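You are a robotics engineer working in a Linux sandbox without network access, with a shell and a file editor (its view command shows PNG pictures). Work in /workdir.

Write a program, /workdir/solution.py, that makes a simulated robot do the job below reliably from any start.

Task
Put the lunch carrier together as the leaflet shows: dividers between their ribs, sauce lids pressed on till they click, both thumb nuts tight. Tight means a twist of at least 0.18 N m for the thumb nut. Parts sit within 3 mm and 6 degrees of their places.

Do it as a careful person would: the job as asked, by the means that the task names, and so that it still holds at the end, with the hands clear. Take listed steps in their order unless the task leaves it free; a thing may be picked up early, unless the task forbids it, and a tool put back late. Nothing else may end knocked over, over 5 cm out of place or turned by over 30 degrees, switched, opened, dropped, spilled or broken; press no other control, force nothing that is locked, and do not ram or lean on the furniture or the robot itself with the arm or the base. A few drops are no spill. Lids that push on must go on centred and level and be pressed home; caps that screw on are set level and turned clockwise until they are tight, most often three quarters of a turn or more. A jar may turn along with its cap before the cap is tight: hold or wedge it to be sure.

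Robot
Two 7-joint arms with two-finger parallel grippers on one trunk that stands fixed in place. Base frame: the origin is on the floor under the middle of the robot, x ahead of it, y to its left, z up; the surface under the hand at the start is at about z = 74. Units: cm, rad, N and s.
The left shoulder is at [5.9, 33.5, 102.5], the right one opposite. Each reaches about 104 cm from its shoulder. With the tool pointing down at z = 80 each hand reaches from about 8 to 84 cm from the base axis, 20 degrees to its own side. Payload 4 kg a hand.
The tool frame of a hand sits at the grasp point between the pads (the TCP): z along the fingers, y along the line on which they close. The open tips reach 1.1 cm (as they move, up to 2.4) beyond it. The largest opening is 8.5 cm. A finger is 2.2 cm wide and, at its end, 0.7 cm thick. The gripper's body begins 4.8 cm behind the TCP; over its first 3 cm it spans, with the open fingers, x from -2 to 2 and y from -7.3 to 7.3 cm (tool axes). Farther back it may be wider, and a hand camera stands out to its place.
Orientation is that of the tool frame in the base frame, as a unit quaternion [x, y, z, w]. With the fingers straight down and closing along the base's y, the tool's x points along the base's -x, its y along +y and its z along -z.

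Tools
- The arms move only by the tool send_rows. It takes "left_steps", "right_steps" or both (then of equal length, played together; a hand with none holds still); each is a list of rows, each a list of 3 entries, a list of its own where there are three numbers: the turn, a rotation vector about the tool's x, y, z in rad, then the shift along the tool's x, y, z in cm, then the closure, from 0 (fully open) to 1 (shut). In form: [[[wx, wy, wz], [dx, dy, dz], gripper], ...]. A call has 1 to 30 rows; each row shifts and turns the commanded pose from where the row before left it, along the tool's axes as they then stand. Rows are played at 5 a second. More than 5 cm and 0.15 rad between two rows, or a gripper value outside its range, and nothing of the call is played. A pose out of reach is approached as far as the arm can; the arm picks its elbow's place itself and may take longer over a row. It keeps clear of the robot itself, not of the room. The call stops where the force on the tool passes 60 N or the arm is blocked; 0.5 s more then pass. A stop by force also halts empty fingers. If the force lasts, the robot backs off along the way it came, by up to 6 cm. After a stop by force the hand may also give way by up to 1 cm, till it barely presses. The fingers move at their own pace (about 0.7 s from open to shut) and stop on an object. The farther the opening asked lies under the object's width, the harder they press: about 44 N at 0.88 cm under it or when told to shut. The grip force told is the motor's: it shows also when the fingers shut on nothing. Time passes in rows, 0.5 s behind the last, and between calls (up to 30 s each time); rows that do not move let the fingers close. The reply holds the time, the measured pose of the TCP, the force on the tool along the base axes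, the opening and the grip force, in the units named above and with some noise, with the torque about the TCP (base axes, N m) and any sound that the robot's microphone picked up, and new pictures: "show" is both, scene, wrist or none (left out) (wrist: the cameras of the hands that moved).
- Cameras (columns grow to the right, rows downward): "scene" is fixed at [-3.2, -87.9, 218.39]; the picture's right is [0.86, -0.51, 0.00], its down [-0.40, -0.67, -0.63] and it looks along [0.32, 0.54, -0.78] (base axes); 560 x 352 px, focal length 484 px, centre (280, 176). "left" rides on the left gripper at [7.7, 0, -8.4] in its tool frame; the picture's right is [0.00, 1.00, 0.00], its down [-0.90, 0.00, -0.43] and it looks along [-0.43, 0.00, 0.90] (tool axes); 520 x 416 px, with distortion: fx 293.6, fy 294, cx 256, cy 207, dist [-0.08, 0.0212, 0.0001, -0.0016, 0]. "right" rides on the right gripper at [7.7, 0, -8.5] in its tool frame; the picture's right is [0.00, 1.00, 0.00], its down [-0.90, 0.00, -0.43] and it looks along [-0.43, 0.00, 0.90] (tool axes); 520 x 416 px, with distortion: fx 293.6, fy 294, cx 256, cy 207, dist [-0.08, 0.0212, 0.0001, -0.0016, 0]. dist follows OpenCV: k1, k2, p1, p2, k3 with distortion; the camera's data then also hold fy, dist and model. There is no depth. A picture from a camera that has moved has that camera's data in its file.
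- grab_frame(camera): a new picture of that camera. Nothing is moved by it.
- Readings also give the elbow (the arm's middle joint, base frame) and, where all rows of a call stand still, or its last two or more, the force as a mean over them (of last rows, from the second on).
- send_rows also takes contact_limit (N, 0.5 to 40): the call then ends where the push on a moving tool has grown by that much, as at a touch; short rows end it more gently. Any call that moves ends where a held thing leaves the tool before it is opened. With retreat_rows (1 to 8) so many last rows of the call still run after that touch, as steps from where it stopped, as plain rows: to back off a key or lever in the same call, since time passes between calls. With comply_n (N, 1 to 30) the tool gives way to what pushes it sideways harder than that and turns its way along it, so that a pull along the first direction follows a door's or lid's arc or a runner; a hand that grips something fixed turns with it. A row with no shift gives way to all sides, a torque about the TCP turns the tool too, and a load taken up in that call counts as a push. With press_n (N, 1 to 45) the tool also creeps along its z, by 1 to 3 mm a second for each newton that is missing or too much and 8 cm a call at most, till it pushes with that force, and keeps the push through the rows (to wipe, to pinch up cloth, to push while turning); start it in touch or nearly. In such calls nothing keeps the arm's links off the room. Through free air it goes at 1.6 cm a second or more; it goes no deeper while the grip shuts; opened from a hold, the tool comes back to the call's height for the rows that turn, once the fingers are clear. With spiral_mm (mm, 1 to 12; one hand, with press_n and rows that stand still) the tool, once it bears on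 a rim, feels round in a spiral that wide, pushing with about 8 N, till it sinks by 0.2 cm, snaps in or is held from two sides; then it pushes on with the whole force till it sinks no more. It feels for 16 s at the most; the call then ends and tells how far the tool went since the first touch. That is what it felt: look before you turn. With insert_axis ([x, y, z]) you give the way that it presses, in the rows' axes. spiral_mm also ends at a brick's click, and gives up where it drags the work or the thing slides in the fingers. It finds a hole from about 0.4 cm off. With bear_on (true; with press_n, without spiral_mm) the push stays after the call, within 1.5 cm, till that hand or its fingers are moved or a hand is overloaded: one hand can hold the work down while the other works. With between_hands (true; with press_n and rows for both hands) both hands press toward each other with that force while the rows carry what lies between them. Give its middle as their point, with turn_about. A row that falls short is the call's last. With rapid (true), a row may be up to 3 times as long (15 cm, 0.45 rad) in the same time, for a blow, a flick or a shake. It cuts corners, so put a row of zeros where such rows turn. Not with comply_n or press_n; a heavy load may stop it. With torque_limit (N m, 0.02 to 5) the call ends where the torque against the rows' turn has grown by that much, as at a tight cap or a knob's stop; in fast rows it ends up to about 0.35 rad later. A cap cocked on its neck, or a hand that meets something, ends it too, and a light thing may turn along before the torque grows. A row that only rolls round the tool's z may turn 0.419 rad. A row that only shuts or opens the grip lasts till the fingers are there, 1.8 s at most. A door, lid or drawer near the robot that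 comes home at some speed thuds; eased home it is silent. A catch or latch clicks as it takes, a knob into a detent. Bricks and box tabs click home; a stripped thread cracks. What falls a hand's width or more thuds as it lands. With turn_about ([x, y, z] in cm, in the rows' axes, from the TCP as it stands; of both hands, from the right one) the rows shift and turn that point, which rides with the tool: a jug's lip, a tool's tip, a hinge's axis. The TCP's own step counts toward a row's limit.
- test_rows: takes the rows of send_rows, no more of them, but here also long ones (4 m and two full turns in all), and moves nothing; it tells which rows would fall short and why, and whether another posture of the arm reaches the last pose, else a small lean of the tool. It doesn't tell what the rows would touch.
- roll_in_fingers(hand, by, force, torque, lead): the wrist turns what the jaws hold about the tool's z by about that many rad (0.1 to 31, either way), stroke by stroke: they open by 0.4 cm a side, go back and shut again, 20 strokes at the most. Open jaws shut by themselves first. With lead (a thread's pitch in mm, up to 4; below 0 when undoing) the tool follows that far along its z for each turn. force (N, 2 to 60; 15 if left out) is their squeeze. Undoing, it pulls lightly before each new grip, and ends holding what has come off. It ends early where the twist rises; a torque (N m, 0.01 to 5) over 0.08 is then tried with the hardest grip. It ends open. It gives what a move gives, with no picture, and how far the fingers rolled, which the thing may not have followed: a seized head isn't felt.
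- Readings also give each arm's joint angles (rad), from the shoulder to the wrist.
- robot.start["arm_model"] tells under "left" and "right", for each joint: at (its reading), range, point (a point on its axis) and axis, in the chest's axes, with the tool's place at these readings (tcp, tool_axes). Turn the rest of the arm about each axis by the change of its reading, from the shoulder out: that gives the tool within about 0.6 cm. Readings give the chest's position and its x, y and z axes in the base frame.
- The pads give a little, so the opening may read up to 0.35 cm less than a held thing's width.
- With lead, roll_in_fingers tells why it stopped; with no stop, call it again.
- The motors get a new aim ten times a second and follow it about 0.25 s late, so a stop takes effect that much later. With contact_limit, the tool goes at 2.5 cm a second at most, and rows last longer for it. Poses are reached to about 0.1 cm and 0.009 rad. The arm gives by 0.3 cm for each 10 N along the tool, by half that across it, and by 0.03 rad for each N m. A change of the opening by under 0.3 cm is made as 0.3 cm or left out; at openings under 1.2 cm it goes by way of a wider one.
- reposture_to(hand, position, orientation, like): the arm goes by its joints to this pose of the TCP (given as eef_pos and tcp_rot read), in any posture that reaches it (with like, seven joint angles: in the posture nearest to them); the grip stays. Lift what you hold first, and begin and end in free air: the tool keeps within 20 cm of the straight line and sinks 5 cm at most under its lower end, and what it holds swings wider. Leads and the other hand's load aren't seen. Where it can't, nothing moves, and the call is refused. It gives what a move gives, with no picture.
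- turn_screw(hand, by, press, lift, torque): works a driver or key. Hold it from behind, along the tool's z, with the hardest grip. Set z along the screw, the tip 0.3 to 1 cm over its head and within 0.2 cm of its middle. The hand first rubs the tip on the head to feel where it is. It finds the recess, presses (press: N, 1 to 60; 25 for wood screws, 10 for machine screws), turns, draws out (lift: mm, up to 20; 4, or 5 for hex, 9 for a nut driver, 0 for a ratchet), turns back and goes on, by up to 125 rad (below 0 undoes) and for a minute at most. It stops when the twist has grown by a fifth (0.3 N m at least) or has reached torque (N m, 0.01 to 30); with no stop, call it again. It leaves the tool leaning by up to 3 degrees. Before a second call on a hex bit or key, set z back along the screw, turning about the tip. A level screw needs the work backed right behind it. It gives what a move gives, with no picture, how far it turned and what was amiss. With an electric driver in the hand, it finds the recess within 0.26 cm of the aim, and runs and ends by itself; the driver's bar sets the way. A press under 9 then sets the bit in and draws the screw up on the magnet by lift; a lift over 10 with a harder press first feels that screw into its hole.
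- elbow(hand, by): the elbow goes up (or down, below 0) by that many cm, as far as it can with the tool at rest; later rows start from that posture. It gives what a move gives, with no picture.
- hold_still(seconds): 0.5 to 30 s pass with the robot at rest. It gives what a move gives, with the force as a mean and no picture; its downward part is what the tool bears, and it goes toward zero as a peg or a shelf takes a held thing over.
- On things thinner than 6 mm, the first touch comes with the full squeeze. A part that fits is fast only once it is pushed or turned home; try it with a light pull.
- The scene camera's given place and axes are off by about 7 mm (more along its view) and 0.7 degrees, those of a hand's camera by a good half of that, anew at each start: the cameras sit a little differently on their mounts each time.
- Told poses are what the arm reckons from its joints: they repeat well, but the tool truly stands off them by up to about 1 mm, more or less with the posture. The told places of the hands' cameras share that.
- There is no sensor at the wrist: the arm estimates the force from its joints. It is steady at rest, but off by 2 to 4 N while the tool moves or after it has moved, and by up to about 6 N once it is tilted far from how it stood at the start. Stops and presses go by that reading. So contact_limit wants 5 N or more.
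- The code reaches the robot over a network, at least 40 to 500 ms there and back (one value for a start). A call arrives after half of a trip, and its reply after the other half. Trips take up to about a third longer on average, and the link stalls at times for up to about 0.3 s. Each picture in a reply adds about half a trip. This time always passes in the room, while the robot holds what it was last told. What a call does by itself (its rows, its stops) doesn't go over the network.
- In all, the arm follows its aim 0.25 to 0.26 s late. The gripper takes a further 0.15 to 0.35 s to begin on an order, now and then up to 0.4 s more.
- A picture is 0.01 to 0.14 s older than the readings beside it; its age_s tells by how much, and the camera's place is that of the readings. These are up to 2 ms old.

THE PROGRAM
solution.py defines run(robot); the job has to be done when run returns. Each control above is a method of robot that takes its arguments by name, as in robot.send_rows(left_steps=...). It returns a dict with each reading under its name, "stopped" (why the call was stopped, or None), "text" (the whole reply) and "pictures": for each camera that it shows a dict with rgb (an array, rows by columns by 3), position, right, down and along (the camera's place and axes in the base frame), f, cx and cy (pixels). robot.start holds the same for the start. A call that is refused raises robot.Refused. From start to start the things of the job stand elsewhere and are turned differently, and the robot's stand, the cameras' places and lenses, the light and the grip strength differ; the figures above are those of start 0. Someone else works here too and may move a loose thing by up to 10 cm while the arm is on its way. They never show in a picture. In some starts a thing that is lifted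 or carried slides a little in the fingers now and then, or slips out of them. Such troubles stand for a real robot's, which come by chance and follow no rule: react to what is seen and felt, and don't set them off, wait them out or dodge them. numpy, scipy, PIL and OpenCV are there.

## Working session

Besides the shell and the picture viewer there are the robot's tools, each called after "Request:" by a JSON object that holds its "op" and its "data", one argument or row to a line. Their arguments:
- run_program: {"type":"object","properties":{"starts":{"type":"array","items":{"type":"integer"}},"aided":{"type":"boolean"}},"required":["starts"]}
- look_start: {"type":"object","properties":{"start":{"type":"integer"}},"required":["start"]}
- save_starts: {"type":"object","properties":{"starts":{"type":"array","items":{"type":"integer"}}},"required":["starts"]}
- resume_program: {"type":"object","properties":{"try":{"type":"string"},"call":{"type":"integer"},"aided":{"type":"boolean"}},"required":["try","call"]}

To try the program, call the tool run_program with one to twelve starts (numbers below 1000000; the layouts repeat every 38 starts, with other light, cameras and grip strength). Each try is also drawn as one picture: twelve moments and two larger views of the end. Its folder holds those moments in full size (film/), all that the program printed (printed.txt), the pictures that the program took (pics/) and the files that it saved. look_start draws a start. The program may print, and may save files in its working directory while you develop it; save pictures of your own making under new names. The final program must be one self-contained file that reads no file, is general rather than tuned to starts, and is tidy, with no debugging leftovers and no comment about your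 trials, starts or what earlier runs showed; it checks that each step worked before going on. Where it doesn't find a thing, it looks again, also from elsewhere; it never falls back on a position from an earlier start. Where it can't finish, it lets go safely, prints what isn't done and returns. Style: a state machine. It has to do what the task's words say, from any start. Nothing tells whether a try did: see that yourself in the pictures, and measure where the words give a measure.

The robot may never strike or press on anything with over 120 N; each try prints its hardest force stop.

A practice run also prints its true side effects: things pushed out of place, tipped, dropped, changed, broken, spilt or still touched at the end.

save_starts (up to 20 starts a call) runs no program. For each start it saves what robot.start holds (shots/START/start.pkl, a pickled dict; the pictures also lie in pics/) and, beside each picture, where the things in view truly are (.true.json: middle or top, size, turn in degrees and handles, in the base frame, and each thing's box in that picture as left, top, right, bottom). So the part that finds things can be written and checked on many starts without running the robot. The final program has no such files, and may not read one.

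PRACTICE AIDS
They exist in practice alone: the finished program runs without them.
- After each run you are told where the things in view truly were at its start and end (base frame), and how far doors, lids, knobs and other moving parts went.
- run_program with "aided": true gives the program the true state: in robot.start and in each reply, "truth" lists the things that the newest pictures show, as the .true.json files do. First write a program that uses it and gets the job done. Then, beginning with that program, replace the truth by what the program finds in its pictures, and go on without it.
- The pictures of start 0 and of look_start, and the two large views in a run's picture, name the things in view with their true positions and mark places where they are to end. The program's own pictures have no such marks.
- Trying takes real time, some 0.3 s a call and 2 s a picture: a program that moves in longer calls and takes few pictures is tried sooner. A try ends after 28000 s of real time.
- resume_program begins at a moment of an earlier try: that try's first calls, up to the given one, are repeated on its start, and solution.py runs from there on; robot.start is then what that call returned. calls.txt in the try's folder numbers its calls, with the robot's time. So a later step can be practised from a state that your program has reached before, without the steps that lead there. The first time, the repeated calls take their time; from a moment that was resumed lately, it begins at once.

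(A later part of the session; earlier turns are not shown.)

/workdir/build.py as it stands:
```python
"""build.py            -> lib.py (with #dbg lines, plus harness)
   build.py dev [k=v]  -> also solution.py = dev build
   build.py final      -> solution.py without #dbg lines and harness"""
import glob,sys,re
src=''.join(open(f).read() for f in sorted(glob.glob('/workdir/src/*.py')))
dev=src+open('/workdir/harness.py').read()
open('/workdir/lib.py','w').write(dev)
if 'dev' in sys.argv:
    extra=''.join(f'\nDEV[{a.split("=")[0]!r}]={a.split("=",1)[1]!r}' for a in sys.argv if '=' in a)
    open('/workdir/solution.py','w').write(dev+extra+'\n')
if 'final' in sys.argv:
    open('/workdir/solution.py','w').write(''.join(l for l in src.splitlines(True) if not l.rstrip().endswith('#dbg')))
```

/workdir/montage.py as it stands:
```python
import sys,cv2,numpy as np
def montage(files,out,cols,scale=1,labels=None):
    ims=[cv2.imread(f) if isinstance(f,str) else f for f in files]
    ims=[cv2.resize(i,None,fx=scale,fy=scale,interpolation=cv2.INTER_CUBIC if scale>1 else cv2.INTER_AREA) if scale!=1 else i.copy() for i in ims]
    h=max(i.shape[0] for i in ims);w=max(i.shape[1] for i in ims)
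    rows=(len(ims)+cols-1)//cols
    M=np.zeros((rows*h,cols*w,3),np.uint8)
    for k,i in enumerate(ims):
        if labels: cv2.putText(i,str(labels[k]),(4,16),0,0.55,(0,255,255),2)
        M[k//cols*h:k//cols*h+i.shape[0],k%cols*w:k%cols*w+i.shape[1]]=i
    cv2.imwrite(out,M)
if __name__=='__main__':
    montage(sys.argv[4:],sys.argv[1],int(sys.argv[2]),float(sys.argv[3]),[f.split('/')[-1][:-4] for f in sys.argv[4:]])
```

```bash
cd /workdir && cat src/h_job.py
```

```text
# ---------------------------------------------------------------- the job

LEAFLET = [("pot", "blue"), ("divider", None), ("lid", None), ("pot", "white"), ("divider", None), ("lid", None),
           ("pot", "red"), ("cup", "yellow"), ("cup", "orange"), ("cap", "yellow"), ("cap", "orange"),
           ("lid", None), ("bar", None), ("nut", None), ("nut", None)]
TIER, LID_SINK, CAP_SINK, BAR_PLATE = 5.8, 1.3, 0.52, 0.37
SITE_YAW = -45 * DEG
PATIENCE = 8


class Job:
    """The state machine.  Each state is a method that returns the next state, or None at the end."""

    def __init__(self, robot):
        self.robot, self.scene = robot, Scene()
        self.arms = [Arm(robot, name) for name in HANDS]
        self.done, self.task, self.site, self.setbacks = [], None, None, 0

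    def run(self, state):
        while state:
            log("STATE", state.__name__, self.task and self.task.part, max(arm.reply["time_s"] for arm in self.arms))  #dbg
            checkpoint(self, state.__name__)  #dbg
            try:
                state = state()
            except (Setback, self.robot.Refused) as setback:
                self.setbacks += 1
                print(f"Setback with the {self.task.part if self.task else 'survey'}: {setback}")
                log("SETBACK", setback)  #dbg
                state = None if state == self.give_up else self.recover if self.setbacks < PATIENCE else self.give_up

    # ------------------------------------------------------------ helpers

    @property
    def frame(self):
        return self.scene.of("frame")[0]

    def latest(self, kind, colour=None):
        return [part for part in self.done if part.kind == kind and colour in (None, part.colour)][-1]

    def seats(self, kind, colour):
        """The seats of the next part, as the leaflet shows it."""
        count = sum(part.kind == kind for part in self.done)
        if kind == "pot":
            z = FRAME_FLOOR + count * TIER
            return [Seat(self.frame, level(z=z), ROD_TOP - z - EAR_TOP + 0.2)]
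        pot, top = self.latest("pot"), FRAME_FLOOR + 3 * TIER
        if kind == "divider":
            leaning = [level(z=RIB_TOP - 0.2) @ pose(matrix=rot(X * roll * DEG)) @ level(z=-1.4) for roll in (-4.5, 4.5)]
            return [Seat(pot, level(z=POT_FLOOR), RIB_TOP - POT_FLOOR), *(Seat(pot, T, 1.6, 3.0, True) for T in leaning)]
        if kind == "lid":
            return [Seat(pot, level(z=POT_TOP - LID_SINK), 1.4)]
        if kind == "cup":
            return [Seat(pot, level(RING_X * (2 * count - 1), 0, POT_FLOOR), 0.5)]
        if kind == "cap":
            return [Seat(self.latest("cup", colour), level(z=CUP_TOP - CAP_SINK), 0.6)]
        if kind == "bar":
            return [Seat(self.frame, level(z=top), ROD_TOP - top + 0.1)]
        return [Seat(self.frame, level(ROD_X * (2 * count - 1), 0, top + BAR_PLATE), ROD_TOP - top - BAR_PLATE)]

    def spare_seats(self, part, arm):
        """Flat places clear of the other things and near the arm, the best first."""
        others = [other for other in self.scene.parts if other is not part]
        balls = np.vstack([apply(other.T, other.shape.balls[::4])[:, :2] for other in others])
        spots, size = [], part.shape.box[1, 0]
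        for T, flat in self.scene.flat_spots(part.shape, [0] if part.kind in ROUND else np.arange(4) * 45 * DEG):
            foot = apply(T, part.shape.balls[::6])[:, None, :2]
            room = min(np.linalg.norm(foot - balls, axis=2).min(), np.linalg.norm(T[:2, 3] - balls, axis=1).min(),
                       apart(T, self.site) - 9 - size)
            if room > 1.5 and all(apart(T, other.T) > other.shape.box[1, 1] for other in others):
                reach = np.linalg.norm(T[:2, 3] - arm.shoulder[:2])
                spots.append((0.3 * max(reach, 58) + 0.05 * apart(T, part.T) - min(room, 5) - min(flat - size, 2), T))
        spots.sort(key=lambda spot: spot[0])
        chosen = []
        for _, T in spots:
            if len(chosen) < 12 and all(apart(T, other.goal) > 4 for other in chosen):
                chosen.append(Seat(None, T, BOARD + 0.6))
        return chosen

    def choose_site(self):
        """A flat place for the carrier that both arms reach well, with little in the way."""
        def cost(spot):
            T, flat = spot
            reach = max(np.linalg.norm(T[:2, 3] - arm.shoulder[:2]) for arm in self.arms)
            return max(reach, 62) - 0.5 * min(flat, 11) + sum(1.5 + (p.kind != "cup") * 8 for p in self.in_the_way(T))
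        spots = list(self.scene.flat_spots(self.frame.shape, [SITE_YAW]))
        return min(spots, key=cost)[0] if spots else self.frame.T

    def in_the_way(self, site):
        return [part for part in self.scene.parts if part is not self.frame and apart(part.T, site) < 16
                and box_distance(apply(inv(site), apply(part.T, part.shape.balls)), *self.frame.shape.box).min() < 0.8]

    def travel(self, arm, target, floor=TABLE + 7.5):
        """Takes the empty hand to the target, with the other arm out of the way."""
        for other in self.arms:
            if other is not arm and not other.is_at(other.parking):
                other.move(*way(other, self.scene.obstacles(), other.tool, other.parking, None, TABLE + 7.5))
        arm.move(*way(arm, self.scene.obstacles(), arm.tool, target, None, floor))

    def look_holding(self, task):
        """A picture with the part in the hand, from which its place between the fingers is renewed."""
        arm, part, shape = task.arm, task.part, task.part.shape
        view = arm.look()
        if not arm.holding:
            raise Setback("it is not in the fingers")
        part.T, spread = view.tool @ task.held, (0.2, 0.2, 0.03, 0.03)
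        others = self.scene.near(part.T, part)
        fit = Fit([view], shape, part.T, spread, others)
        rolls = np.arange(-24, 24.1, 1.5) if part.kind in ("pot", "frame") else [0]
        axis = level(*task.held[:2, 3]) if part.kind == "pot" else level()
        starts = [view.tool @ level(z=1.5) @ pose(matrix=rot(Y * pitch * DEG)) @ level(z=-1.5)
                  @ axis @ level(yaw=roll * DEG) @ inv(axis) @ task.held for pitch in (-8, -4, 0, 4, 8) for roll in rolls]
        shifts = grid((0.2 if part.kind in ("pot", "cup") else 1.2, 0.1, 1.4), 0.1) @ view.tool[:3, :3].T
        slid = Fit([view], shape, search([view], shape, starts, shifts, 2.0, others), spread, others)
        log("    sup", fit.support(), slid.support())  #dbg
        if slid.support() > fit.support() + 0.05:
            fit = slid
        change = inv(view.tool) @ fit.T
        log("  held", part, (change - task.held)[:3, 3], rotvec(change @ inv(task.held)) / DEG, "sup", fit.support(), len(fit.trust), fit.doubt[:3], arm.gap)  #dbg
        show([view], part.shape, fit.T, others)  #dbg
        if fit.support() > SEEN:
            part.T, task.held = fit.T, inv(view.tool) @ fit.T
        elif len(fit.trust) > 15:
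            raise Setback("it has moved in the fingers")
        view.load = [(shape, part.T)]
        return view

    def fit_base(self, base, views, reach, *without):
        """Renews the pose of a built part, and of the whole carrier if that has moved.  True if it is seen."""
        if base.kind == "cup" and not self.fit_base(self.latest("pot"), views, reach, *without):
            return False
        before = base.T
        fit = self.scene.refit(base, views, reach, (1, 0.15, 0.006, 0.1), *without)
        if fit.support() <= SEEN or (base.kind == "frame" and min(fit.support(rod) for rod in RODS) < 0.2):
            log("  rods", [fit.support(rod) for rod in RODS])  #dbg
            base.T = before
            return False
        if base.kind != "cup" and (apart(base.T, before) > 0.2 or abs(wrap(yaw_of(base.T) - yaw_of(before))) > 1.5 * DEG):
            self.scene.carry_along(before, base.T, base)
        return True

    def look_round(self, arm, centre, radius, height, task=None):
        """Pictures of a place from several sides."""
        views = []
        for turn in (60, 150, 240):
            yaw = arm.azimuth(tool_pose(centre, 0)) + arm.side * turn * DEG
            tool = arm.drawn_in(tool_pose((*(centre - radius * heading(yaw))[:2], height), yaw))
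            obstacles = self.scene.obstacles(*([task.part] if task else []))
            if arm.reaches(tool) and obstacles.clearance(tool, FULL_GAP, task and task.load) > 1.2:
                if task:
                    arm.move(*way(arm, obstacles, arm.tool, tool, task.load, TABLE + 7.5))
                else:
                    self.travel(arm, tool)
                views.append(self.look_holding(task) if task else arm.look())
        return views

    def back_out(self, arm, height):
        arm.move(arm.drawn_in(raised(arm.tool, height)), pace=2)

    # ------------------------------------------------------------ states

    def survey(self):
        """Looks over the table, tunes the cameras and finds all parts."""
        scene, views = self.scene, {arm: [] for arm in self.arms}
        for arm in self.arms:
            arm.grip(FULL_GAP)
            arm.move(arm.drawn_in(raised(arm.tool, max(0.0, 106 - arm.tool[2, 3]))))
            arm.unwind(arm.parking)
        for forward, outward in ((0, 0), (-8, 10), (5, -8)):
            for arm in self.arms:
                for x, y, yaw, lean in ((60, 35, 35, -3), (62, 29, 105, 3), (61, 31, 200, 12), (64, 24, 280, 3), (60, 9, 300, 0)):
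                    tool = arm.drawn_in(tool_pose((x + forward, 10 + (y + outward) * arm.side, 101), arm.side * yaw * DEG, lean * DEG))
                    if arm.reaches(tool):
                        arm.move(tool)
                        views[arm].append(arm.look())
                arm.move(arm.parking)
            fingers = {arm: finger_view(views[arm]) for arm in self.arms}
            for arm in self.arms:
                calibrate_on_fingers(fingers[arm])
            for kinds, least in ((("frame", "pot", "lid"), 0.25), (STOCK, FOUND)):
                scene.take_stock(sum(views.values(), []), kinds, least)
                for arm in self.arms:
                    calibrate_on_parts(fingers[arm], views[arm], [(part.shape, part.T) for part in scene.parts])
                    log("mount", arm.camera.mount[:3, 3] - MOUNT[:3, 3], rotvec(arm.camera.mount @ inv(MOUNT)) / DEG)  #dbg
            if not scene.missing():
                scene.settle_stock()
                self.site = self.choose_site()
                log("site", desc(self.site), [f"{p} {desc(p.T)}" for p in scene.parts])  #dbg
                return self.choose
        print("Not found:", ", ".join(scene.missing()))
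        return self.give_up

    def choose(self):
        """Decides which part is to be moved next, by which arm and how."""
        scene, frame = self.scene, self.frame
        if len(self.done) == len(LEAFLET):
            return self.finish
        if frame.built:
            kind, colour = LEAFLET[len(self.done)]
            parts = [part for part in scene.of(kind) if part.colour == colour and not part.built]
            seats = self.seats(kind, colour)
        elif self.in_the_way(self.site):
            parts, seats = self.in_the_way(self.site)[:1], None
        else:
            parts, seats = [frame], [Seat(None, self.site, BOARD + 0.6)]
        tasks = [Task(scene, self.arms, part, seats) for part in parts if seats]
        if not any(task.arm for task in tasks):
            tasks = [self.relay(part, seats) for part in parts]
        task = min(filter(None, tasks), key=lambda task: task.cost, default=None)
        if task is None:
            raise Setback(f"there is no way to take the {parts[0]} there")
        self.task = task
        log("== ", task.part, task.arm.name, task.cost, desc(task.grasp @ pose(matrix=DOWN)), "to", desc(task.seats[0].goal))  #dbg
        return self.fetch

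    def relay(self, part, seats):
        """A task that puts the part on a free place, from which it can be taken on to the seats."""
        for arm in sorted(self.arms, key=lambda arm: np.linalg.norm(self.site[:2, 3] - arm.shoulder[:2])):
            for spare in self.spare_seats(part, arm):
                task, lying = Task(self.scene, self.arms, part, [spare]), part.T
                part.T = spare.goal
                onward = task.arm and (not seats or Task(self.scene, [arm], part, seats).arm)
                part.T = lying
                if onward:
                    return task
        return None

    def fetch(self):
        """Goes to the part and makes sure of where it lies."""
        arm, part = self.task.arm, self.task.part
        planned, tool = part.T, part.T @ self.task.grasp
        arm.asked = FULL_GAP
        over = arm.drawn_in(raised(tool, 6 if part.kind == "frame" else 8))
        self.travel(arm, vantage(self.scene, arm, part, raised(over, 2)))
        views = [arm.look()]
        self.scene.review(views, part)
        if self.scene.refit(part, views, 1.0, (1, 0.3, 0.03, 0.1)).support() > SEEN:
            self.travel(arm, over)
            views.append(arm.look())
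            fit = self.scene.refit(part, views, 0.6, (1, 0.3, 0.05, 0.1))
            if fit.support() > FOUND and Fit(views[1:], part.shape, part.T, (0.1, 0.1, 0.01, 0.01)).support() > SEEN:
                if tilt_of(part.T) < 3.5 * DEG:
                    part.T = level(*part.T[:3, 3], yaw_of(part.T))
                same = apart(part.T, planned) < 1 and np.linalg.norm(rotvec(part.T @ inv(planned))) < 7 * DEG
                return self.grasp if same else self.choose
        part.lost = True
        if self.scene.locate(part, views[-1:], 12, False):
            return self.choose
        raise Setback("it is not where it was")

    def grasp(self):
        """Takes hold of the part and lifts it clear."""
        task = self.task
        arm, part, tool = task.arm, task.part, task.part.T @ task.grasp
        before = part.T @ level(z=min(3.5, part.shape.box[1, 2] + 0.8)) @ task.grasp
        if part.kind == "frame":
            before = raised(tool, 4.6)
        arm.asked = task.grip.opening
        arm.move(before, pace=2.5)
        arm.settle(before, 0.1)
        if not arm.feel(tool, 8, 0.8) and np.linalg.norm((arm.tool - tool)[:3, 3]) > 0.35:
            raise Setback("the fingers met something")
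        arm.grip(task.grip.squeeze)
        log("  at grasp", (arm.tool - tool)[:3, 3], "gap", arm.gap, arm.reply[arm.name + "_grasp_force"])  #dbg
        if not arm.holding or abs(arm.gap - task.grip.width) > 0.5:
            raise Setback("the fingers did not close on it")
        task.held = inv(arm.tool) @ part.T
        task.held[1, 3] = inv(task.grasp)[1, 3]
        self.back_out(arm, 2.3 if part.kind == "frame" else 3.5)
        self.look_holding(task)
        return self.carry

    def carry(self):
        """Brings the held part right over its seat."""
        task, scene = self.task, self.scene
        arm, part = task.arm, task.part
        end = best_end(arm, scene.obstacles(part), part.kind, task.seats, inv(task.held), task.grip.release, arm.tool, -0.1)
        if end is None:
            task.misses = PATIENCE
            raise Setback("it cannot be seated as it is held")
        _, task.seat, task.turn = end
        base, entry = task.seat.base, task.seat.entry
        if base is None:
            floor = TABLE + (2.2 if part.kind == "frame" else 4)
            arm.move(*way(arm, scene.obstacles(part), arm.tool, task.tool_at(entry + 0.8), task.load, floor), pace=3)
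            self.look_holding(task)
            return self.lower
        target = vantage(scene, arm, base, task.tool_at(entry + 0.8), task)
        arm.move(*low_way(scene, arm, part, target, task.load))
        views = [self.look_holding(task)]
        if not self.fit_base(base, views, 0.8, part):
            views += self.look_round(arm, self.frame.T[:3, 3], 5, target[2, 3] + 3, task)
            if not (scene.locate_carrier(views, part) and self.fit_base(base, views, 0.8, part)):
                raise Setback("the carrier is not to be seen")
            return self.carry
        arm.move(*way(arm, scene.obstacles(part), arm.tool, task.tool_at(entry + 0.8), task.load, TABLE), pace=2.5)
        views.append(self.look_holding(task))
        if not self.fit_base(base, views, 0.3, part):
            raise Setback("the carrier has moved")
        return self.lower

    def lower(self):
        """Feels the held part down onto its seat."""
        task = self.task
        arm, seat = task.arm, task.seat
        if seat.base is None:
            arm.feel(task.tool_at(-0.8), 6)
            log("  set down", task.height(), arm.force)  #dbg
            return self.release
        if arm.settle(task.tool_at(seat.entry + 0.3)):
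            log("  settled", (arm.tool - task.tool_at(0))[:3, 3], rotvec(arm.tool @ inv(task.tool_at(0))) / DEG, arm.force)  #dbg
            if task.part.kind == "nut":
                return self.screw
            if arm.feel(task.tool_at(max(seat.entry - 1.0, 0.3)), 6, 0.4):
                arm.feel(task.tool_at(0 if seat.loose else -0.3), 7, 0.6)
        log("  seated", (arm.tool - task.tool_at(0))[:3, 3], arm.force)  #dbg
        if task.height() > (0.7 if task.part.kind == "cap" else 0.28):
            raise Setback("it does not go in")
        return self.release

    def screw(self):
        raise NotImplementedError

    def release(self):
        """Lets go and draws the fingers off."""
        task = self.task
        arm, part = task.arm, task.part
        part.T = arm.tool @ task.held
        arm.grip(task.grip.release)
        arm.move(arm.drawn_in(part.T @ level(z=5.5) @ inv(task.held)), pace=2)
        task.held = None
        if task.seat.loose:
            part.T = task.seats[0].goal
        return self.press if part.kind == "cap" and task.seat.base else self.check

    def press(self):
        """Presses a part home with the shut fingers."""
        arm, part = self.task.arm, self.task.part
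        top = apply(self.task.seats[0].goal, UP * (part.shape.box[1, 2] + tip_reach(0)))
        tool = tool_pose(top, arm.attitude(arm.tool)[1])
        if not arm.reaches(raised(tool, 3)):
            tool = pose(top, arm.tool[:3, :3])
        arm.asked = 0.0
        arm.move(raised(tool, 3.5), pace=2)
        arm.settle(raised(tool, 1.2), 0.08)
        arm.feel(raised(tool, -0.5), 6)
        log("  touch", (arm.tool - tool)[:3, 3], arm.force)  #dbg
        for force in (12, 22, 32):
            arm.send(arm.rest(6), press_n=force)
            log("  press", force, (arm.tool - tool)[:3, 3], arm.force, arm.reply["text"][-300:] if force == 32 else "")  #dbg
        self.back_out(arm, 5)
        part.T = self.task.seats[0].goal
        return self.check

    def check(self):
        """Looks whether the part sits where it belongs."""
        task, scene = self.task, self.scene
        arm, part, seat = task.arm, task.part, task.seats[0]
        if scene.obstacles().clearance(arm.tool, FULL_GAP) > 0.3:
            arm.grip(FULL_GAP)
        views = [arm.look()]
        part.built = seat.base is not None
        target = vantage(scene, arm, part, arm.tool)
        self.travel(arm, target)
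        arm.grip(FULL_GAP)
        views.append(arm.look())
        part.built = False
        fit = scene.refit(part, views, 0.6, (0.5, 0.5, 0.05, 0.1))
        if fit.support() < FOUND:
            part.lost = True
            raise Setback("it is not where it was put")
        if seat.base is None:
            turned = abs(wrap(yaw_of(part.T) - yaw_of(seat.goal), math.pi))
            part.built = part is self.frame and apart(part.T, seat.goal) < 1.5 and turned < 10 * DEG and tilt_of(part.T) < 1.5 * DEG
            return self.choose
        if seat.base.kind == "frame" and not self.fit_base(seat.base, views, 0.3):
            raise Setback("the rods are not to be seen")
        error = inv(seat.goal) @ part.T
        offset = apply(error, part.shape.box.mean(0)) - part.shape.box.mean(0)
        turned = 0 if part.kind in ROUND else abs(wrap(yaw_of(error), math.pi))
        log("  rel", offset, "tilt", tilt_of(error) / DEG, "yaw", turned / DEG)  #dbg
        if np.linalg.norm(offset) > 0.4 or max(tilt_of(error), turned) > 6 * DEG:
            raise Setback("it does not sit in its place")
        part.built, self.setbacks = True, 0
        self.done.append(part)
        return self.choose

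    def recover(self):
        """After a setback: tries again with the part still held, or else frees the hand and looks for it."""
        task = self.task
        if task is None:
            return self.survey if self.site is None else self.choose
        arm, part = task.arm, task.part
        arm.send(arm.rest(3))
        if task.held is not None and arm.holding:
            task.misses += 1
            lift = task.seat.entry + 1.5 - task.height() if task.seat and task.seat.base else 1.5
            self.back_out(arm, min(max(lift, 1.5), 16) if apart(part.T, self.frame.T) < 9 else 1.5)
            if task.misses > 3 and task.seats[0].base:
                task.seats, task.seat, task.misses = self.spare_seats(part, arm)[:4], None, 0
            return self.carry
        if task.held is not None:
            part.T, part.lost, task.held = arm.tool @ task.held, True, None
        elif arm.asked < task.grip.release:
            arm.grip(task.grip.opening)
        self.back_out(arm, 5)
        return self.search

    def search(self):
        """Looks all round where the part last was, and then farther afield."""
        scene, part = self.scene, self.task.part
        last = part.T
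        part.lost = True
        for shift in ((0, 0), (0, 15), (0, -15), (12, 0), (-12, 0)):
            part.T = moved(last, (*shift, 0))
            arm = min(self.arms, key=lambda arm: np.linalg.norm(part.T[:2, 3] - arm.shoulder[:2]))
            arm.asked = FULL_GAP
            views = self.look_round(arm, part.T[:3, 3], 3, TABLE + 24)
            if views and scene.locate(part, views, 14, True):
                scene.review(views, part)
                if self.frame.built and apart(last, self.frame.T) < 20 and not self.fit_base(self.frame, views, 0.8):
                    scene.locate_carrier(views)
                return self.choose
        part.T = last
        print(f"The {part} is not to be found.")
        return self.give_up

    def park(self):
        for arm in self.arms:
            obstacles = self.scene.obstacles()
            arm.move(*way(arm, obstacles, arm.tool, arm.parking, None, TABLE + 7.5))

    def finish(self):
        self.park()
        print("The lunch carrier is put together.")

    def give_up(self):
        """Sets down what is held, clears the hands and tells what is left."""
        left = [f"{colour} {kind}" if colour else kind for kind, colour in LEAFLET[len(self.done):]]
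        print("Not done:", ", ".join(left))
        task = self.task
        if task and task.held is not None and task.arm.holding:
            task.arm.feel(raised(task.arm.tool, -25))
            task.arm.grip(task.grip.release)
            self.back_out(task.arm, 6)
        self.park()


def run(robot):
    job = Job(robot)
    job.run(job.survey)
```

```bash
cd /workdir && python build.py dev && tail -3 solution.py && cat fits.py dbg.py && ls runs | tail -5
```

```text
        log(_tb.format_exc()); print(_tb.format_exc()[-600:])
    log('END real', _tm.time() - t0, 'cpu', _tm.process_time())

from dbg import *
import sys,glob,os,json
def rd(f):
    out=[]
    with open(f,'rb') as h:
        while True:
            try: out.append(pickle.load(h))
            except EOFError: return out
class Run:
    def __init__(s,d):
        s.d=d=sorted(glob.glob(f'/workdir/runs/{d}*'),key=len)[0]; s.meta={}
        for m in rd(d+'/views.pk'): s.meta[(m['call'],m['hand'])]=m
        s.bycall={k[0]:m for k,m in s.meta.items()}
        s.fits=rd(d+'/fits.pk') if os.path.exists(d+'/fits.pk') else []
        s.files={}
        s.lens={h:json.load(open(f'/workdir/shots/0/pics/000_{h}.json')) for h in HANDS}
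    def file(s,call,hand):
        m=s.meta[(call,hand)]
        if not s.files:
            for f in glob.glob(s.d+'/pics/*.json'):
                if 'scene' in f or 'true' in f: continue
                s.files[f[:-5]+'.png']=np.array(json.load(open(f))['position'])
        f=f'{s.d}/pics/{call:03d}_{hand}.png'
        want=(m['tool']@MOUNT)[:3,3]
        if f in s.files and np.linalg.norm(s.files[f]-want)<.4: return f
        c=[f for f in s.files if hand in f and np.linalg.norm(s.files[f]-want)<.3]
        return min(c,key=lambda f:abs(int(os.path.basename(f).split('_')[0])-call))
    def view(s,call,hand=None,camera=None):
        m=s.meta[(call,hand)] if hand else s.bycall[call]
        rgb=cv2.imread(s.file(call,m['hand']))[:,:,::-1].copy()
        if camera is None:
            camera=Camera(dict(s.lens[m['hand']],rgb=rgb)); camera.mount=m['mount'].copy()
        v=View(camera,rgb,m['tool'],m['gap']); v.call=call; v.truth=m['truth']; v.hand=m['hand']; return v
    def unpack(s,f):
        vs=[]
        for c,load in f['views']:
            v=s.view(c); v.load=[(SHAPES[k],P) for k,P in load]; vs.append(v)
        return vs,SHAPES[f['kind']],f['T'],[(SHAPES[k],P) for k,P in f['others']]
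if __name__=='__main__':
    r=Run(sys.argv[1]); ims=[];lab=[]; crop=int(os.environ.get('CROP',0))
    for a in sys.argv[2:]:
        call,_,kind=a.partition(':'); fs=[f for f in r.fits if f['call']==int(call) and kind in f['kind']]
        if not fs or kind=='raw':
            im=cv2.resize(r.view(int(call)).rgb[:,:,::-1],None,fx=1.5,fy=1.5,interpolation=cv2.INTER_CUBIC); ims.append(im); lab.append(a); continue
        for f in fs:
            vs,sh,T,o=r.unpack(f)
            for v in (vs if os.environ.get('ALL') else vs[-1:]):
                im=draw(v,[(sh,T)],3,crop or None,o); ims.append(im if crop else cv2.resize(im,None,fx=.5,fy=.5,interpolation=cv2.INTER_AREA)); lab.append(f"{v.call} {f['kind']}")
    montage(ims,'/workdir/v/m.png',int(os.environ.get('COLS',2)),1,lab)
import pickle,numpy as np,cv2
import lib
from lib import *
from montage import montage
np.set_printoptions(precision=3,suppress=True,linewidth=200)
KIND={'lunch carrier frame':'frame','enamel pot':'pot','steel pot lid':'lid','pot divider':'divider','sauce cup':'cup','sauce lid':'cap','handle bar':'bar','thumb nut':'nut'}
def kind_of(n):
    for k,v in KIND.items():
        if n.endswith(k): return v
def true_parts(T):
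    return [(kind_of(t['name']),level(t['centre'][0],t['centre'][1],t['foot_top_z'][0],t['yaw']*DEG),t['name']) for t in T if kind_of(t['name'])]
def draw(view,items,scale=3,crop=None,others=(),pad=25):
    im=cv2.resize(view.rgb[:,:,::-1].astype(np.uint8),None,fx=scale,fy=scale,interpolation=cv2.INTER_CUBIC); px=[]
    for shape,T in items:
        e=Trace(view,shape,T,[o for o in others if o[1] is not T])
        if not len(e.pixel): continue
        off,w=e.match(1.0); px.append(e.pixel)
        for p,o,ww in zip(e.pixel,off,w):
            c=(0,255,0) if ww>0.25 else (0,0,255)
            cv2.circle(im,tuple((((p+.5)*scale-.5)*16).astype(int)),6*scale+4,c,-1,cv2.LINE_AA,4)
    if crop and px:
        px=np.vstack(px); lo=np.maximum(px.min(0)-pad,0).astype(int)*scale; hi=(px.max(0)+pad).astype(int)*scale
        im=im[lo[1]:hi[1],lo[0]:hi[0]]; k=crop/max(im.shape[:2]); im=cv2.resize(im,None,fx=k,fy=k,interpolation=cv2.INTER_AREA)
    return im
def desc(T): return f'{T[0,3]:.2f},{T[1,3]:.2f},{T[2,3]:.2f} yaw {yaw_of(T)/DEG:.1f} tilt {tilt_of(T)/DEG:.1f}'
013_start34
013_start35
013_start4
013_start6
013_start8
```

Request:
{"op": "run_program", "data": {
  "starts": [1,2,35],
  "aided": true
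}}

```text
start 1: the program ran to its end; ended at 536 s after 230 calls; force stops 0; side effects: none; picture: runs/014_start1/film.png
truly, at the start (base frame, cm): lunch carrier frame middle [67.6, 13.7, 83.8], turned 11.0 degrees; blue enamel pot middle [70.6, 35.2, 77.5], turned -52.0 degrees; steel pot lid middle [72.8, -6.5, 75.6], turned -93.0 degrees; pot divider middle [61.6, -20.4, 76.5], turned -93.0 degrees; white enamel pot middle [49.8, 55.2, 77.5], turned 44.0 degrees; steel pot lid middle [70.2, -21.3, 75.6], turned -116.0 degrees; pot divider middle [56.1, -20.1, 76.5], turned -93.0 degrees; red enamel pot middle [77.5, 50.5, 77.5], turned 170.0 degrees; steel pot lid middle [59.1, -5.8, 75.6], turned -93.0 degrees; yellow sauce cup middle [58.3, 40.2, 76.1], turned -97.0 degrees; orange sauce cup middle [57.4, 33.1, 76.1], turned -97.0 degrees; handle bar middle [49.0, -6.8, 77.2], turned -93.0 degrees; yellow sauce lid middle [50.0, 34.0, 75.4], turned 173.0 degrees; thumb nut middle [49.2, -19.3, 75.6], turned 177.0 degrees; orange sauce lid middle [50.9, 41.2, 75.4], turned 173.0 degrees; thumb nut middle [48.9, -25.1, 75.6], turned 177.0 degrees
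truly, at the end (base frame, cm): lunch carrier frame middle [49.9, 11.2, 83.8], turned -45.0 degrees; blue enamel pot middle [49.9, 11.2, 77.2], turned -45.0 degrees; steel pot lid middle [72.8, -6.5, 75.6], turned -93.0 degrees; pot divider middle [49.8, 11.3, 82.3], turned -46.0 degrees; white enamel pot middle [49.9, 11.2, 83.0], turned 135.0 degrees; steel pot lid middle [70.2, -21.3, 75.6], turned -116.0 degrees; red enamel pot middle [77.5, 50.5, 77.5], turned 170.0 degrees; steel pot lid middle [49.9, 11.3, 79.4], turned -78.0 degrees; yellow sauce cup middle [58.3, 40.2, 76.1], turned -97.0 degrees; orange sauce cup middle [57.4, 33.1, 76.1], turned -97.0 degrees; handle bar middle [49.0, -6.8, 77.2], turned -93.0 degrees; yellow sauce lid middle [50.0, 34.0, 75.4], turned 173.0 degrees; thumb nut middle [49.2, -19.3, 75.6], turned 177.0 degrees; orange sauce lid middle [50.9, 41.2, 75.4], turned 173.0 degrees; thumb nut middle [48.9, -25.1, 75.6], turned 177.0 degrees; enamel pot board middle [63.3, 43.7, 74.4], turned -97.0 degrees
Setback with the divider: it does not sit in its place
The divider is not to be found.
Not done: divider, lid, red pot, yellow cup, orange cup, yellow cap, orange cap, lid, bar, nut, nut

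start 2: the program ran to its end; ended at 602 s after 309 calls; force stops 0; side effects: none; picture: runs/014_start2/film.png
truly, at the start (base frame, cm): lunch carrier frame middle [69.2, 15.4, 83.8], turned 170.0 degrees; blue enamel pot middle [73.7, 31.0, 77.5], turned -168.0 degrees; steel pot lid middle [75.4, -6.3, 75.6], turned -89.0 degrees; pot divider middle [65.1, -20.9, 76.5], turned -89.0 degrees; white enamel pot middle [48.6, 55.3, 77.5], turned -161.0 degrees; steel pot lid middle [75.6, -20.8, 75.6], turned -89.0 degrees; pot divider middle [59.6, -21.0, 76.5], turned -89.0 degrees; red enamel pot middle [70.0, 49.2, 77.5], turned -45.0 degrees; steel pot lid middle [61.6, -6.5, 75.6], turned -89.0 degrees; yellow sauce cup middle [57.2, 38.0, 76.1], turned -90.0 degrees; orange sauce cup middle [51.4, 7.9, 75.3], turned 80.0 degrees; handle bar middle [51.6, -8.1, 77.2], turned -89.0 degrees; yellow sauce lid middle [49.8, 30.7, 75.4], turned -180.0 degrees; thumb nut middle [52.6, -20.6, 75.6], turned -179.0 degrees; orange sauce lid middle [49.7, 37.9, 75.4], turned -180.0 degrees; thumb nut middle [52.7, -26.4, 75.6], turned -179.0 degrees
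truly, at the end (base frame, cm): lunch carrier frame middle [48.2, 11.9, 83.8], turned 139.0 degrees; blue enamel pot middle [48.3, 11.9, 77.2], turned -42.0 degrees; steel pot lid middle [68.5, -5.2, 75.6], turned -97.0 degrees; pot divider middle [46.8, 13.3, 85.3], turned -41.0 degrees; white enamel pot middle [48.2, 12.0, 83.0], turned 139.0 degrees; red enamel pot middle [70.0, 49.2, 77.5], turned -45.0 degrees; steel pot lid middle [48.3, 11.9, 79.4], turned -83.0 degrees; yellow sauce cup middle [57.2, 38.0, 76.1], turned -90.0 degrees; orange sauce cup middle [58.9, 23.1, 75.3], turned 78.0 degrees; handle bar middle [51.6, -8.1, 77.2], turned -89.0 degrees; yellow sauce lid middle [49.8, 30.7, 75.4], turned -180.0 degrees; thumb nut middle [52.5, -20.6, 75.6], turned -179.0 degrees; thumb nut middle [52.6, -26.4, 75.6], turned -179.0 degrees; enamel pot board middle [61.7, 42.0, 74.4], turned -90.0 degrees
Setback with the orange cup: it slipped out of the fingers
Setback with the blue pot: it slipped out of the fingers
Setback with the divider: it does not go in
Setback with the divider: it does not go in
Setback with the divider: it does not go in
Setback with the divider: it does not go in
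Setback with the divider: it does not go in
Setback with the divider: it has moved in the fingers
Setback with the divider: it does not go in
Setback with the divider: it cannot be seated as it is held
Not done: divider, lid, red pot, yellow cup, orange cup, yellow cap, orange cap, lid, bar, nut, nut

start 35: the program ran to its end; ended at 388 s after 193 calls; force stops 0; side effects: none; picture: runs/014_start35/film.png
truly, at the start (base frame, cm): lunch carrier frame middle [70.0, 19.7, 83.8], turned -86.0 degrees; blue enamel pot middle [75.3, 40.3, 77.5], turned -45.0 degrees; steel pot lid middle [80.7, -2.4, 75.6], turned -91.0 degrees; pot divider middle [69.9, -16.7, 76.5], turned -91.0 degrees; white enamel pot middle [51.9, 62.3, 77.5], turned -115.0 degrees; steel pot lid middle [79.0, -15.6, 75.6], turned -179.0 degrees; pot divider middle [64.4, -16.5, 76.5], turned -91.0 degrees; red enamel pot middle [75.2, 55.0, 77.5], turned -45.0 degrees; steel pot lid middle [66.9, -2.1, 75.6], turned -91.0 degrees; yellow sauce cup middle [62.5, 43.7, 76.1], turned -90.0 degrees; orange sauce cup middle [60.4, 34.0, 76.1], turned 118.0 degrees; handle bar middle [56.9, -3.4, 77.2], turned -91.0 degrees; yellow sauce lid middle [53.6, 35.9, 75.4], turned -18.0 degrees; thumb nut middle [56.7, -14.0, 75.6], turned -102.0 degrees; orange sauce lid middle [55.0, 43.6, 75.4], turned -180.0 degrees; thumb nut middle [57.6, -20.8, 75.6], turned 130.0 degrees
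truly, at the end (base frame, cm): lunch carrier frame middle [54.0, 13.1, 83.8], turned -46.0 degrees; blue enamel pot middle [53.9, 13.2, 77.2], turned -46.0 degrees; white enamel pot middle [51.9, 62.3, 77.5], turned -115.0 degrees; steel pot lid middle [67.0, -2.1, 75.6], turned -91.0 degrees; yellow sauce cup middle [62.5, 43.7, 76.1], turned -90.0 degrees; orange sauce cup middle [60.4, 34.0, 76.1], turned 118.0 degrees; handle bar middle [56.9, -3.4, 77.2], turned -91.0 degrees; yellow sauce lid middle [53.6, 35.9, 75.4], turned -18.0 degrees; orange sauce lid middle [55.0, 43.6, 75.4], turned -180.0 degrees; thumb nut middle [57.6, -20.8, 75.6], turned 130.0 degrees; enamel pot board middle [67.0, 47.7, 74.4], turned -90.0 degrees
Setback with the divider: it does not go in
Setback with the divider: it cannot be seated as it is held
Setback with the divider: it does not go in
Setback with the divider: it cannot be seated as it is held
Setback with the divider: it does not go in
Setback with the divider: it cannot be seated as it is held
Setback with the divider: it does not go in
Setback with the divider: it cannot be seated as it is held
Not done: divider, lid, white pot, divider, lid, red pot, yellow cup, orange cup, yellow cap, orange cap, lid, bar, nut, nut
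```

```bash
cd /workdir && grep -v "CHECKPOINT" runs/014_start1/log.txt | cut -c1-230
```

```text
[0] STATE survey None 0.0
[30]     candidates frame ['0.59 67.53,13.65,73.64 yaw 10.8 tilt 0.2', '0.25 77.69,49.38,73.80 yaw 168.4 tilt 2.3', '0.16 70.30,33.47,74.08 yaw 127.9 tilt 0.4']
[30]     candidates pot ['0.56 70.61,35.20,74.70 yaw 127.9 tilt 0.5', '0.56 49.85,55.28,74.68 yaw 43.3 tilt 0.6', '0.51 77.58,50.59,74.71 yaw 169.6 tilt 1.0', '0.14 76.52,48.65,72.93 yaw 145.1 tilt 1.5']
[30]     candidates lid ['0.48 70.35,-21.32,74.06 yaw 0.0 tilt 3.1', '0.32 59.07,-5.54,74.48 yaw 2.9 tilt 5.7', '0.32 77.45,49.25,73.28 yaw -3.0 tilt 1.6', '0.32 72.85,-6.47,74.56 yaw -0.0 tilt 3.0']
[30] mount [-0.44 -0.32  0.26] [-0.19 -0.07 -0.07]
[30] mount [ 0.17  0.14 -0.05] [ 0.02 -0.46 -0.32]
[30]     candidates frame ['0.71 67.53,13.78,73.93 yaw 10.7 tilt 0.1', '0.25 77.72,49.43,73.82 yaw 167.9 tilt 1.7', '0.15 70.61,33.55,73.75 yaw 129.5 tilt 0.9']
[30]     candidates pot ['0.70 49.77,55.28,74.78 yaw 43.6 tilt 0.6', '0.70 70.59,35.21,74.79 yaw 127.9 tilt 0.4', '0.67 77.50,50.55,74.77 yaw 170.1 tilt 0.4', '0.14 75.83,49.03,72.89 yaw 174.9 tilt 1.4']
[30]     candidates lid ['0.78 70.14,-21.30,74.66 yaw -3.0 tilt 0.4', '0.72 59.00,-5.72,74.75 yaw 0.0 tilt 0.8', '0.68 72.76,-6.41,74.74 yaw 0.0 tilt 0.8', '0.33 77.44,49.27,73.34 yaw -0.0 tilt 1.6']
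[30]     candidates bar ['0.64 48.96,-6.69,74.74 yaw 87.3 tilt 0.6', '0.25 70.66,-27.87,74.18 yaw -2.9 tilt 4.3', '0.21 68.32,-28.02,73.65 yaw 174.2 tilt 7.4']
[30]     candidates divider ['0.71 61.54,-20.39,74.65 yaw 87.1 tilt 0.9', '0.67 56.05,-20.09,74.68 yaw 87.2 tilt 0.8']
[30]     candidates cup ['0.69 57.37,33.08,74.69 yaw -3.0 tilt 1.8', '0.58 58.29,40.28,74.68 yaw -3.0 tilt 1.6', '0.38 49.56,34.00,74.71 yaw 1.4 tilt 24.0', '0.29 50.44,41.36,73.96 yaw 0.7 tilt 16.9']
[30]     candidates cap ['0.76 50.71,41.20,74.55 yaw 3.0 tilt 9.2', '0.73 49.95,34.06,74.65 yaw -3.0 tilt 0.6', '0.13 43.87,-43.73,72.87 yaw -3.0 tilt 2.7']
[30]     candidates nut ['0.71 48.67,-25.11,74.59 yaw 2.9 tilt 6.1', '0.67 48.98,-19.30,74.58 yaw 2.9 tilt 4.3', '0.51 90.78,61.63,74.04 yaw 2.4 tilt 12.3', '0.23 91.97,53.90,75.41 yaw 3.0 tilt 2.3']
[30] mount [-0.44 -0.33  0.26] [-0.19 -0.06 -0.1 ]
[30] mount [ 0.17  0.14 -0.05] [ 0.02 -0.46 -0.34]
[30] site 50.00,11.00,74.00 yaw -45.0 tilt 0.0 ['frame 67.53,13.78,73.93 yaw 10.7 tilt 0.1', 'white pot 49.77,55.28,74.78 yaw 43.6 tilt 0.6', 'blue pot 70.59,35.21,74.79 yaw 127.9 tilt 0.4', 'red pot 77.50,50.55,74.77 yaw 170.1 ti
[30] STATE choose None 65.2
[30] ==  frame left 4.54 -6.60,0.00,18.28 yaw 90.0 tilt 0.0 to 50.00,11.00,74.00 yaw -45.0 tilt 0.0
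[30] STATE fetch frame 65.2
[32]   refit frame 67.56,13.78,73.99 yaw 10.8 tilt 0.1 moved [ 0.03 -0.    0.05] sup 0.73 202 [0.03 0.02 0.06]
[34]   refit frame 67.57,13.77,73.97 yaw 10.8 tilt 0.1 moved [ 0.01 -0.01 -0.02] sup 0.72 413 [0.02 0.02 0.03]
[34] STATE grasp frame 84.7
[37]   at grasp [ 0.02 -0.01  0.07] gap 0.8 28.8
[39]     sup 0.76 0.75
[39]   held frame [0.1  0.25 0.05] [-1.16  0.12 -0.09] sup 0.76 147 [0.03 0.03 0.08] 0.8
[39] STATE carry frame 92.8
[41]     sup 0.6 0.75
[41]   held frame [-0.15  0.02  0.09] [-0.07 -0.23 -0.78] sup 0.75 146 [0.03 0.02 0.08] 0.8
[41] STATE lower frame 99.9
[43]   set down -0.03 [-1.  -1.1 -2.9]
[43] STATE release frame 106.0
[45] STATE check frame 109.4
[50]   refit frame 49.95,11.09,74.00 yaw -44.7 tilt 0.1 moved [0.02 0.1  0.03] sup 0.68 415 [0.02 0.02 0.03]
[50] STATE choose frame 116.3
[50] ==  blue pot left 4.52 0.00,5.15,5.77 yaw 0.0 tilt 0.0 to 49.95,11.06,74.45 yaw -44.7 tilt 0.0
[50] STATE fetch blue pot 116.3
[52]   refit blue pot 70.56,35.19,74.77 yaw 127.9 tilt 0.3 moved [-0.03 -0.02 -0.02] sup 0.73 208 [0.06 0.05 0.04]
[54]   refit blue pot 70.60,35.19,74.79 yaw 127.9 tilt 0.1 moved [0.04 0.   0.02] sup 0.69 417 [0.03 0.02 0.02]
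[54] STATE grasp blue pot 125.3
[57]   at grasp [-0.05 -0.04  0.07] gap 0.44 26.4
[59]     sup 0.6 0.6
[59]   held blue pot [ 0.05  0.04 -0.02] [ 0.04  0.22 -0.01] sup 0.6 93 [0.04 0.03 0.05] 0.44
[59] STATE carry blue pot 134.0
[61]     sup 0.68 0.68
[61]   held blue pot [-0.02  0.01  0.02] [-0.23 -0.33 -0.08] sup 0.68 95 [0.04 0.02 0.04] 0.44
[61]   refit frame 49.95,11.12,73.98 yaw -44.9 tilt 0.2 moved [ 0.    0.03 -0.02] sup 0.6 180 [0.03 0.03 0.1 ]
[63]     sup 0.71 0.71
[63]   held blue pot [-0.01  0.    0.  ] [ 0.   -0.05 -0.04] sup 0.71 95 [0.04 0.02 0.04] 0.44
[63]   refit frame 49.97,11.11,73.99 yaw -44.9 tilt 0.1 moved [ 0.01 -0.01  0.01] sup 0.66 265 [0.02 0.02 0.09]
[63] STATE lower blue pot 148.2
[66]   settled [ 0.01 -0.   14.75] [ 0.24  0.03 -0.24] [-0.4  1.2 -1. ]
[69]   seated [ 0.05 -0.07  0.04] [-0.3 -0.6  7.9]
[69] STATE release blue pot 161.1
[71] STATE check blue pot 164.9
[76]   refit blue pot 50.01,10.99,74.49 yaw 134.8 tilt 0.1 moved [-0.05  0.01  0.  ] sup 0.63 393 [0.03 0.03 0.03]
[76]   refit frame 49.96,11.06,73.99 yaw -44.8 tilt 0.1 moved [-0.01 -0.05  0.  ] sup 0.6 206 [0.02 0.02 0.05]
[76]   rel [0.07 0.   0.05] tilt 0.07 yaw 0.41
[76] STATE choose blue pot 171.9
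[76] ==  divider right 8.4 1.50,-0.00,4.27 yaw 180.0 tilt 0.0 to 50.02,10.99,74.79 yaw 134.8 tilt 0.0
[76] STATE fetch divider 171.9
[79]   refit divider 56.14,-20.10,74.62 yaw 87.1 tilt 0.4 moved [ 0.09 -0.01 -0.06] sup 0.71 79 [0.07 0.06 0.16]
[81]   refit divider 56.10,-20.08,74.73 yaw 87.1 tilt 0.2 moved [-0.04  0.03  0.11] sup 0.76 158 [0.02 0.04 0.05]
[81] STATE grasp divider 187.3
[85]   at grasp [-0.01 -0.09 -0.02] gap 0.27 24.2
[87]     sup 0.72 0.67
[87]   held divider [ 0. -0.  0.] [ 0.13 -0.07  0.14] sup 0.72 31 [0.06 0.15 0.19] 0.27
[87] STATE carry divider 196.5
[89]     sup 0.62 0.68
[89]   held divider [-0.32  0.02  0.53] [ 0.01 -0.57 -0.45] sup 0.68 29 [0.11 0.11 0.19] 0.27
[89]   refit blue pot 49.93,11.05,74.51 yaw 134.9 tilt 0.1 moved [-0.09  0.06  0.01] sup 0.64 202 [0.03 0.04 0.07]
[91]     sup 0.78 0.62
[91]   held divider [ 0.   -0.02 -0.  ] [ 0.01 -0.06  0.23] sup 0.78 27 [0.1  0.11 0.19] 0.27
[91]   refit blue pot 49.92,11.08,74.50 yaw 134.8 tilt 0.2 moved [-0.01  0.02 -0.01] sup 0.53 311 [0.03 0.03 0.04]
[91] STATE lower divider 207.1
[96]   settled [0.12 0.11 2.  ] [-0.02 -0.52  0.09] [-0.9 -2.1  0.2]
[98]   seated [ 0.03  0.01 -0.02] [-1.3 -0.3  1. ]
[98] STATE release divider 214.4
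[100] STATE check divider 217.7
[105]   refit divider 49.68,11.32,74.92 yaw 134.9 tilt 0.6 moved [-0.24  0.23  0.12] sup 0.75 121 [0.06 0.06 0.08]
[105]   rel [0.32 0.01 0.12] tilt 0.58 yaw 0.11
[105] STATE choose divider 225.7
[105] ==  lid right 3.95 0.00,0.00,2.96 yaw -90.0 tilt 0.0 to 49.93,11.09,78.70 yaw 134.8 tilt 0.0
[105] STATE fetch lid 225.7
[107]   refit lid 59.01,-5.69,74.73 yaw -0.0 tilt 0.4 moved [ 0.01  0.03 -0.01] sup 0.77 136 [0.03 0.02 0.07]
[109]   refit lid 58.99,-5.70,74.77 yaw -0.0 tilt 0.6 moved [-0.02 -0.01  0.03] sup 0.73 272 [0.01 0.01 0.03]
[109] STATE grasp lid 234.6
[113]   at grasp [-0.02 -0.02 -0.  ] gap 1.99 28.5
[115]     sup 0.67 0.67
[115]   held lid [-0.04 -0.    0.07] [-0.05  0.37 -0.  ] sup 0.67 75 [0.01 0.03 0.03] 1.99
[115] STATE carry lid 243.5
[117]     sup 0.61 0.61
[117]   held lid [ 0.01 -0.   -0.  ] [-0.06  0.04  0.  ] sup 0.61 76 [0.02 0.03 0.03] 1.99
[117]   refit blue pot 49.73,11.23,74.45 yaw 134.8 tilt 0.3 moved [-0.19  0.15 -0.05] sup 0.62 200 [0.04 0.03 0.07]
[119]     sup 0.61 0.61
[119]   held lid [ 0. -0.  0.] [ 0.05  0.19 -0.  ] sup 0.61 75 [0.02 0.03 0.03] 1.99
[119]   refit blue pot 49.76,11.23,74.38 yaw 134.8 tilt 0.3 moved [ 0.03  0.   -0.07] sup 0.53 299 [0.02 0.02 0.04]
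[119] STATE lower lid 255.2
[124]   settled [-0.05  0.05  1.68] [-0.16 -0.31  0.15] [-1.1 -0.7  1.2]
[126]   seated [ 0.09  0.05 -0.06] [-1.2 -1.5  4.1]
[126] STATE release lid 262.9
[128] STATE check lid 266.3
[133]   refit lid 49.86,11.32,78.52 yaw 14.9 tilt 0.2 moved [-0.01  0.01 -0.  ] sup 0.66 272 [0.01 0.02 0.03]
[133]   rel [ 0.   -0.11 -0.06] tilt 0.22 yaw 0.0
[133] STATE choose lid 274.5
[133] ==  white pot left 3.52 0.00,5.15,5.77 yaw 0.0 tilt 0.0 to 49.77,11.20,80.24 yaw -44.8 tilt 0.0
[133] STATE fetch white pot 274.5
[136]   refit white pot 49.80,55.26,74.75 yaw 43.5 tilt 0.6 moved [ 0.03 -0.02 -0.03] sup 0.71 208 [0.05 0.06 0.05]
[138]   refit white pot 49.84,55.23,74.78 yaw 43.5 tilt 0.3 moved [ 0.04 -0.04  0.03] sup 0.68 414 [0.02 0.02 0.02]
[138] STATE grasp white pot 287.4
[142]   at grasp [-0.08  0.02 -0.03] gap 0.44 26.1
[144]     sup 0.57 0.57
[144]   held white pot [0.04 0.03 0.02] [ 0.22 -0.05 -0.35] sup 0.57 92 [0.03 0.04 0.05] 0.44
[144] STATE carry white pot 296.7
[147]     sup 0.66 0.66
[147]   held white pot [-0.01  0.02 -0.03] [-0.32 -0.13  0.13] sup 0.66 93 [0.04 0.03 0.04] 0.44
[147]   refit frame 49.92,11.23,74.02 yaw -44.8 tilt 0.2 moved [0.15 0.02 0.03] sup 0.47 131 [0.05 0.06 0.11]
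[149]     sup 0.7 0.7
[149]   held white pot [-0.    0.01 -0.01] [-0.09 -0.02 -0.02] sup 0.7 92 [0.04 0.02 0.04] 0.44
[149]   refit frame 49.91,11.21,74.02 yaw -44.9 tilt 0.1 moved [-0.02 -0.02  0.01] sup 0.54 200 [0.03 0.03 0.11]
[149] STATE lower white pot 313.2
[154]   settled [-0.02  0.04  8.98] [-0.29 -0.15  0.26] [ 0.  -1.6  0. ]
[156]   seated [ 0.06 -0.06  0.  ] [-2.2 -0.8  6.3]
[156] STATE release white pot 324.4
[158] STATE check white pot 328.2
[163]   refit white pot 49.99,11.16,80.26 yaw 134.9 tilt 0.2 moved [ 0.01  0.02 -0.04] sup 0.65 385 [0.02 0.02 0.02]
[163]   refit frame 49.89,11.18,74.02 yaw -45.0 tilt 0.1 moved [-0.02 -0.03 -0.  ] sup 0.57 165 [0.03 0.03 0.03]
[163]   rel [ 0.06  0.06 -0.01] tilt 0.21 yaw 0.12
[163] STATE choose white pot 336.0
[163] ==  divider right 4.4 1.50,-0.00,3.87 yaw 180.0 tilt 0.0 to 49.98,11.15,80.56 yaw 134.9 tilt 0.0
[163] STATE fetch divider 336.0
[166]   refit divider 61.62,-20.39,74.57 yaw 87.1 tilt 0.3 moved [ 0.08  0.   -0.09] sup 0.75 79 [0.07 0.06 0.16]
[168]   refit divider 61.56,-20.36,74.72 yaw 87.1 tilt 0.2 moved [-0.06  0.03  0.15] sup 0.76 158 [0.02 0.04 0.05]
[168] STATE grasp divider 349.1
[171]   at grasp [0.04 0.04 0.06] gap 0.27 25.0
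[173]     sup 0.71 0.69
[173]   held divider [-0.01 -0.   -0.01] [0.05 0.05 0.01] sup 0.71 28 [0.07 0.15 0.19] 0.27
[173] STATE carry divider 357.5
[175]     sup 0.63 0.71
[175]   held divider [-0.51  0.01 -0.29] [ 0.56 -7.37 -0.47] sup 0.71 24 [0.12 0.12 0.19] 0.27
[175]   refit white pot 49.92,11.15,80.16 yaw 135.0 tilt 0.2 moved [-0.06 -0.01 -0.1 ] sup 0.71 193 [0.03 0.03 0.04]
[177]     sup 0.3 0.48
[177]   held divider [0.32 0.   0.16] [ 0.    8.03 -0.  ] sup 0.48 6 [0.16 0.16 0.2 ] 0.27
[177]   refit white pot 49.93,11.16,80.16 yaw 135.0 tilt 0.2 moved [0.   0.01 0.  ] sup 0.5 304 [0.03 0.03 0.04]
[177] STATE lower divider 368.8
[181]   settled [ 0.02 -0.02  3.25] [-0.07 -0.17 -0.29] [ 0.  -1.3  0. ]
[184]   seated [-0.02  0.05  0.27] [-0.1 -1.2  2.1]
[184] STATE release divider 377.5
[186] STATE check divider 380.9
[191]   refit divider 49.60,11.50,80.55 yaw 134.6 tilt 0.4 moved [-0.29  0.29 -0.17] sup 0.74 98 [0.06 0.05 0.11]
[191]   rel [ 0.46 -0.01  0.09] tilt 0.42 yaw 0.4
[191] SETBACK it does not sit in its place
[191] STATE recover divider 388.9
[193] STATE search divider 392.2
[200]     candidates divider []
[200]     candidates divider []
[206]     candidates divider []
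[206]     candidates divider []
[214]     candidates divider []
[214]     candidates divider []
[221]     candidates divider []
[221]     candidates divider []
[228]     candidates divider []
[228]     candidates divider []
[228] STATE give_up divider 520.9
[230] END real 715.98 cpu 73.53
```

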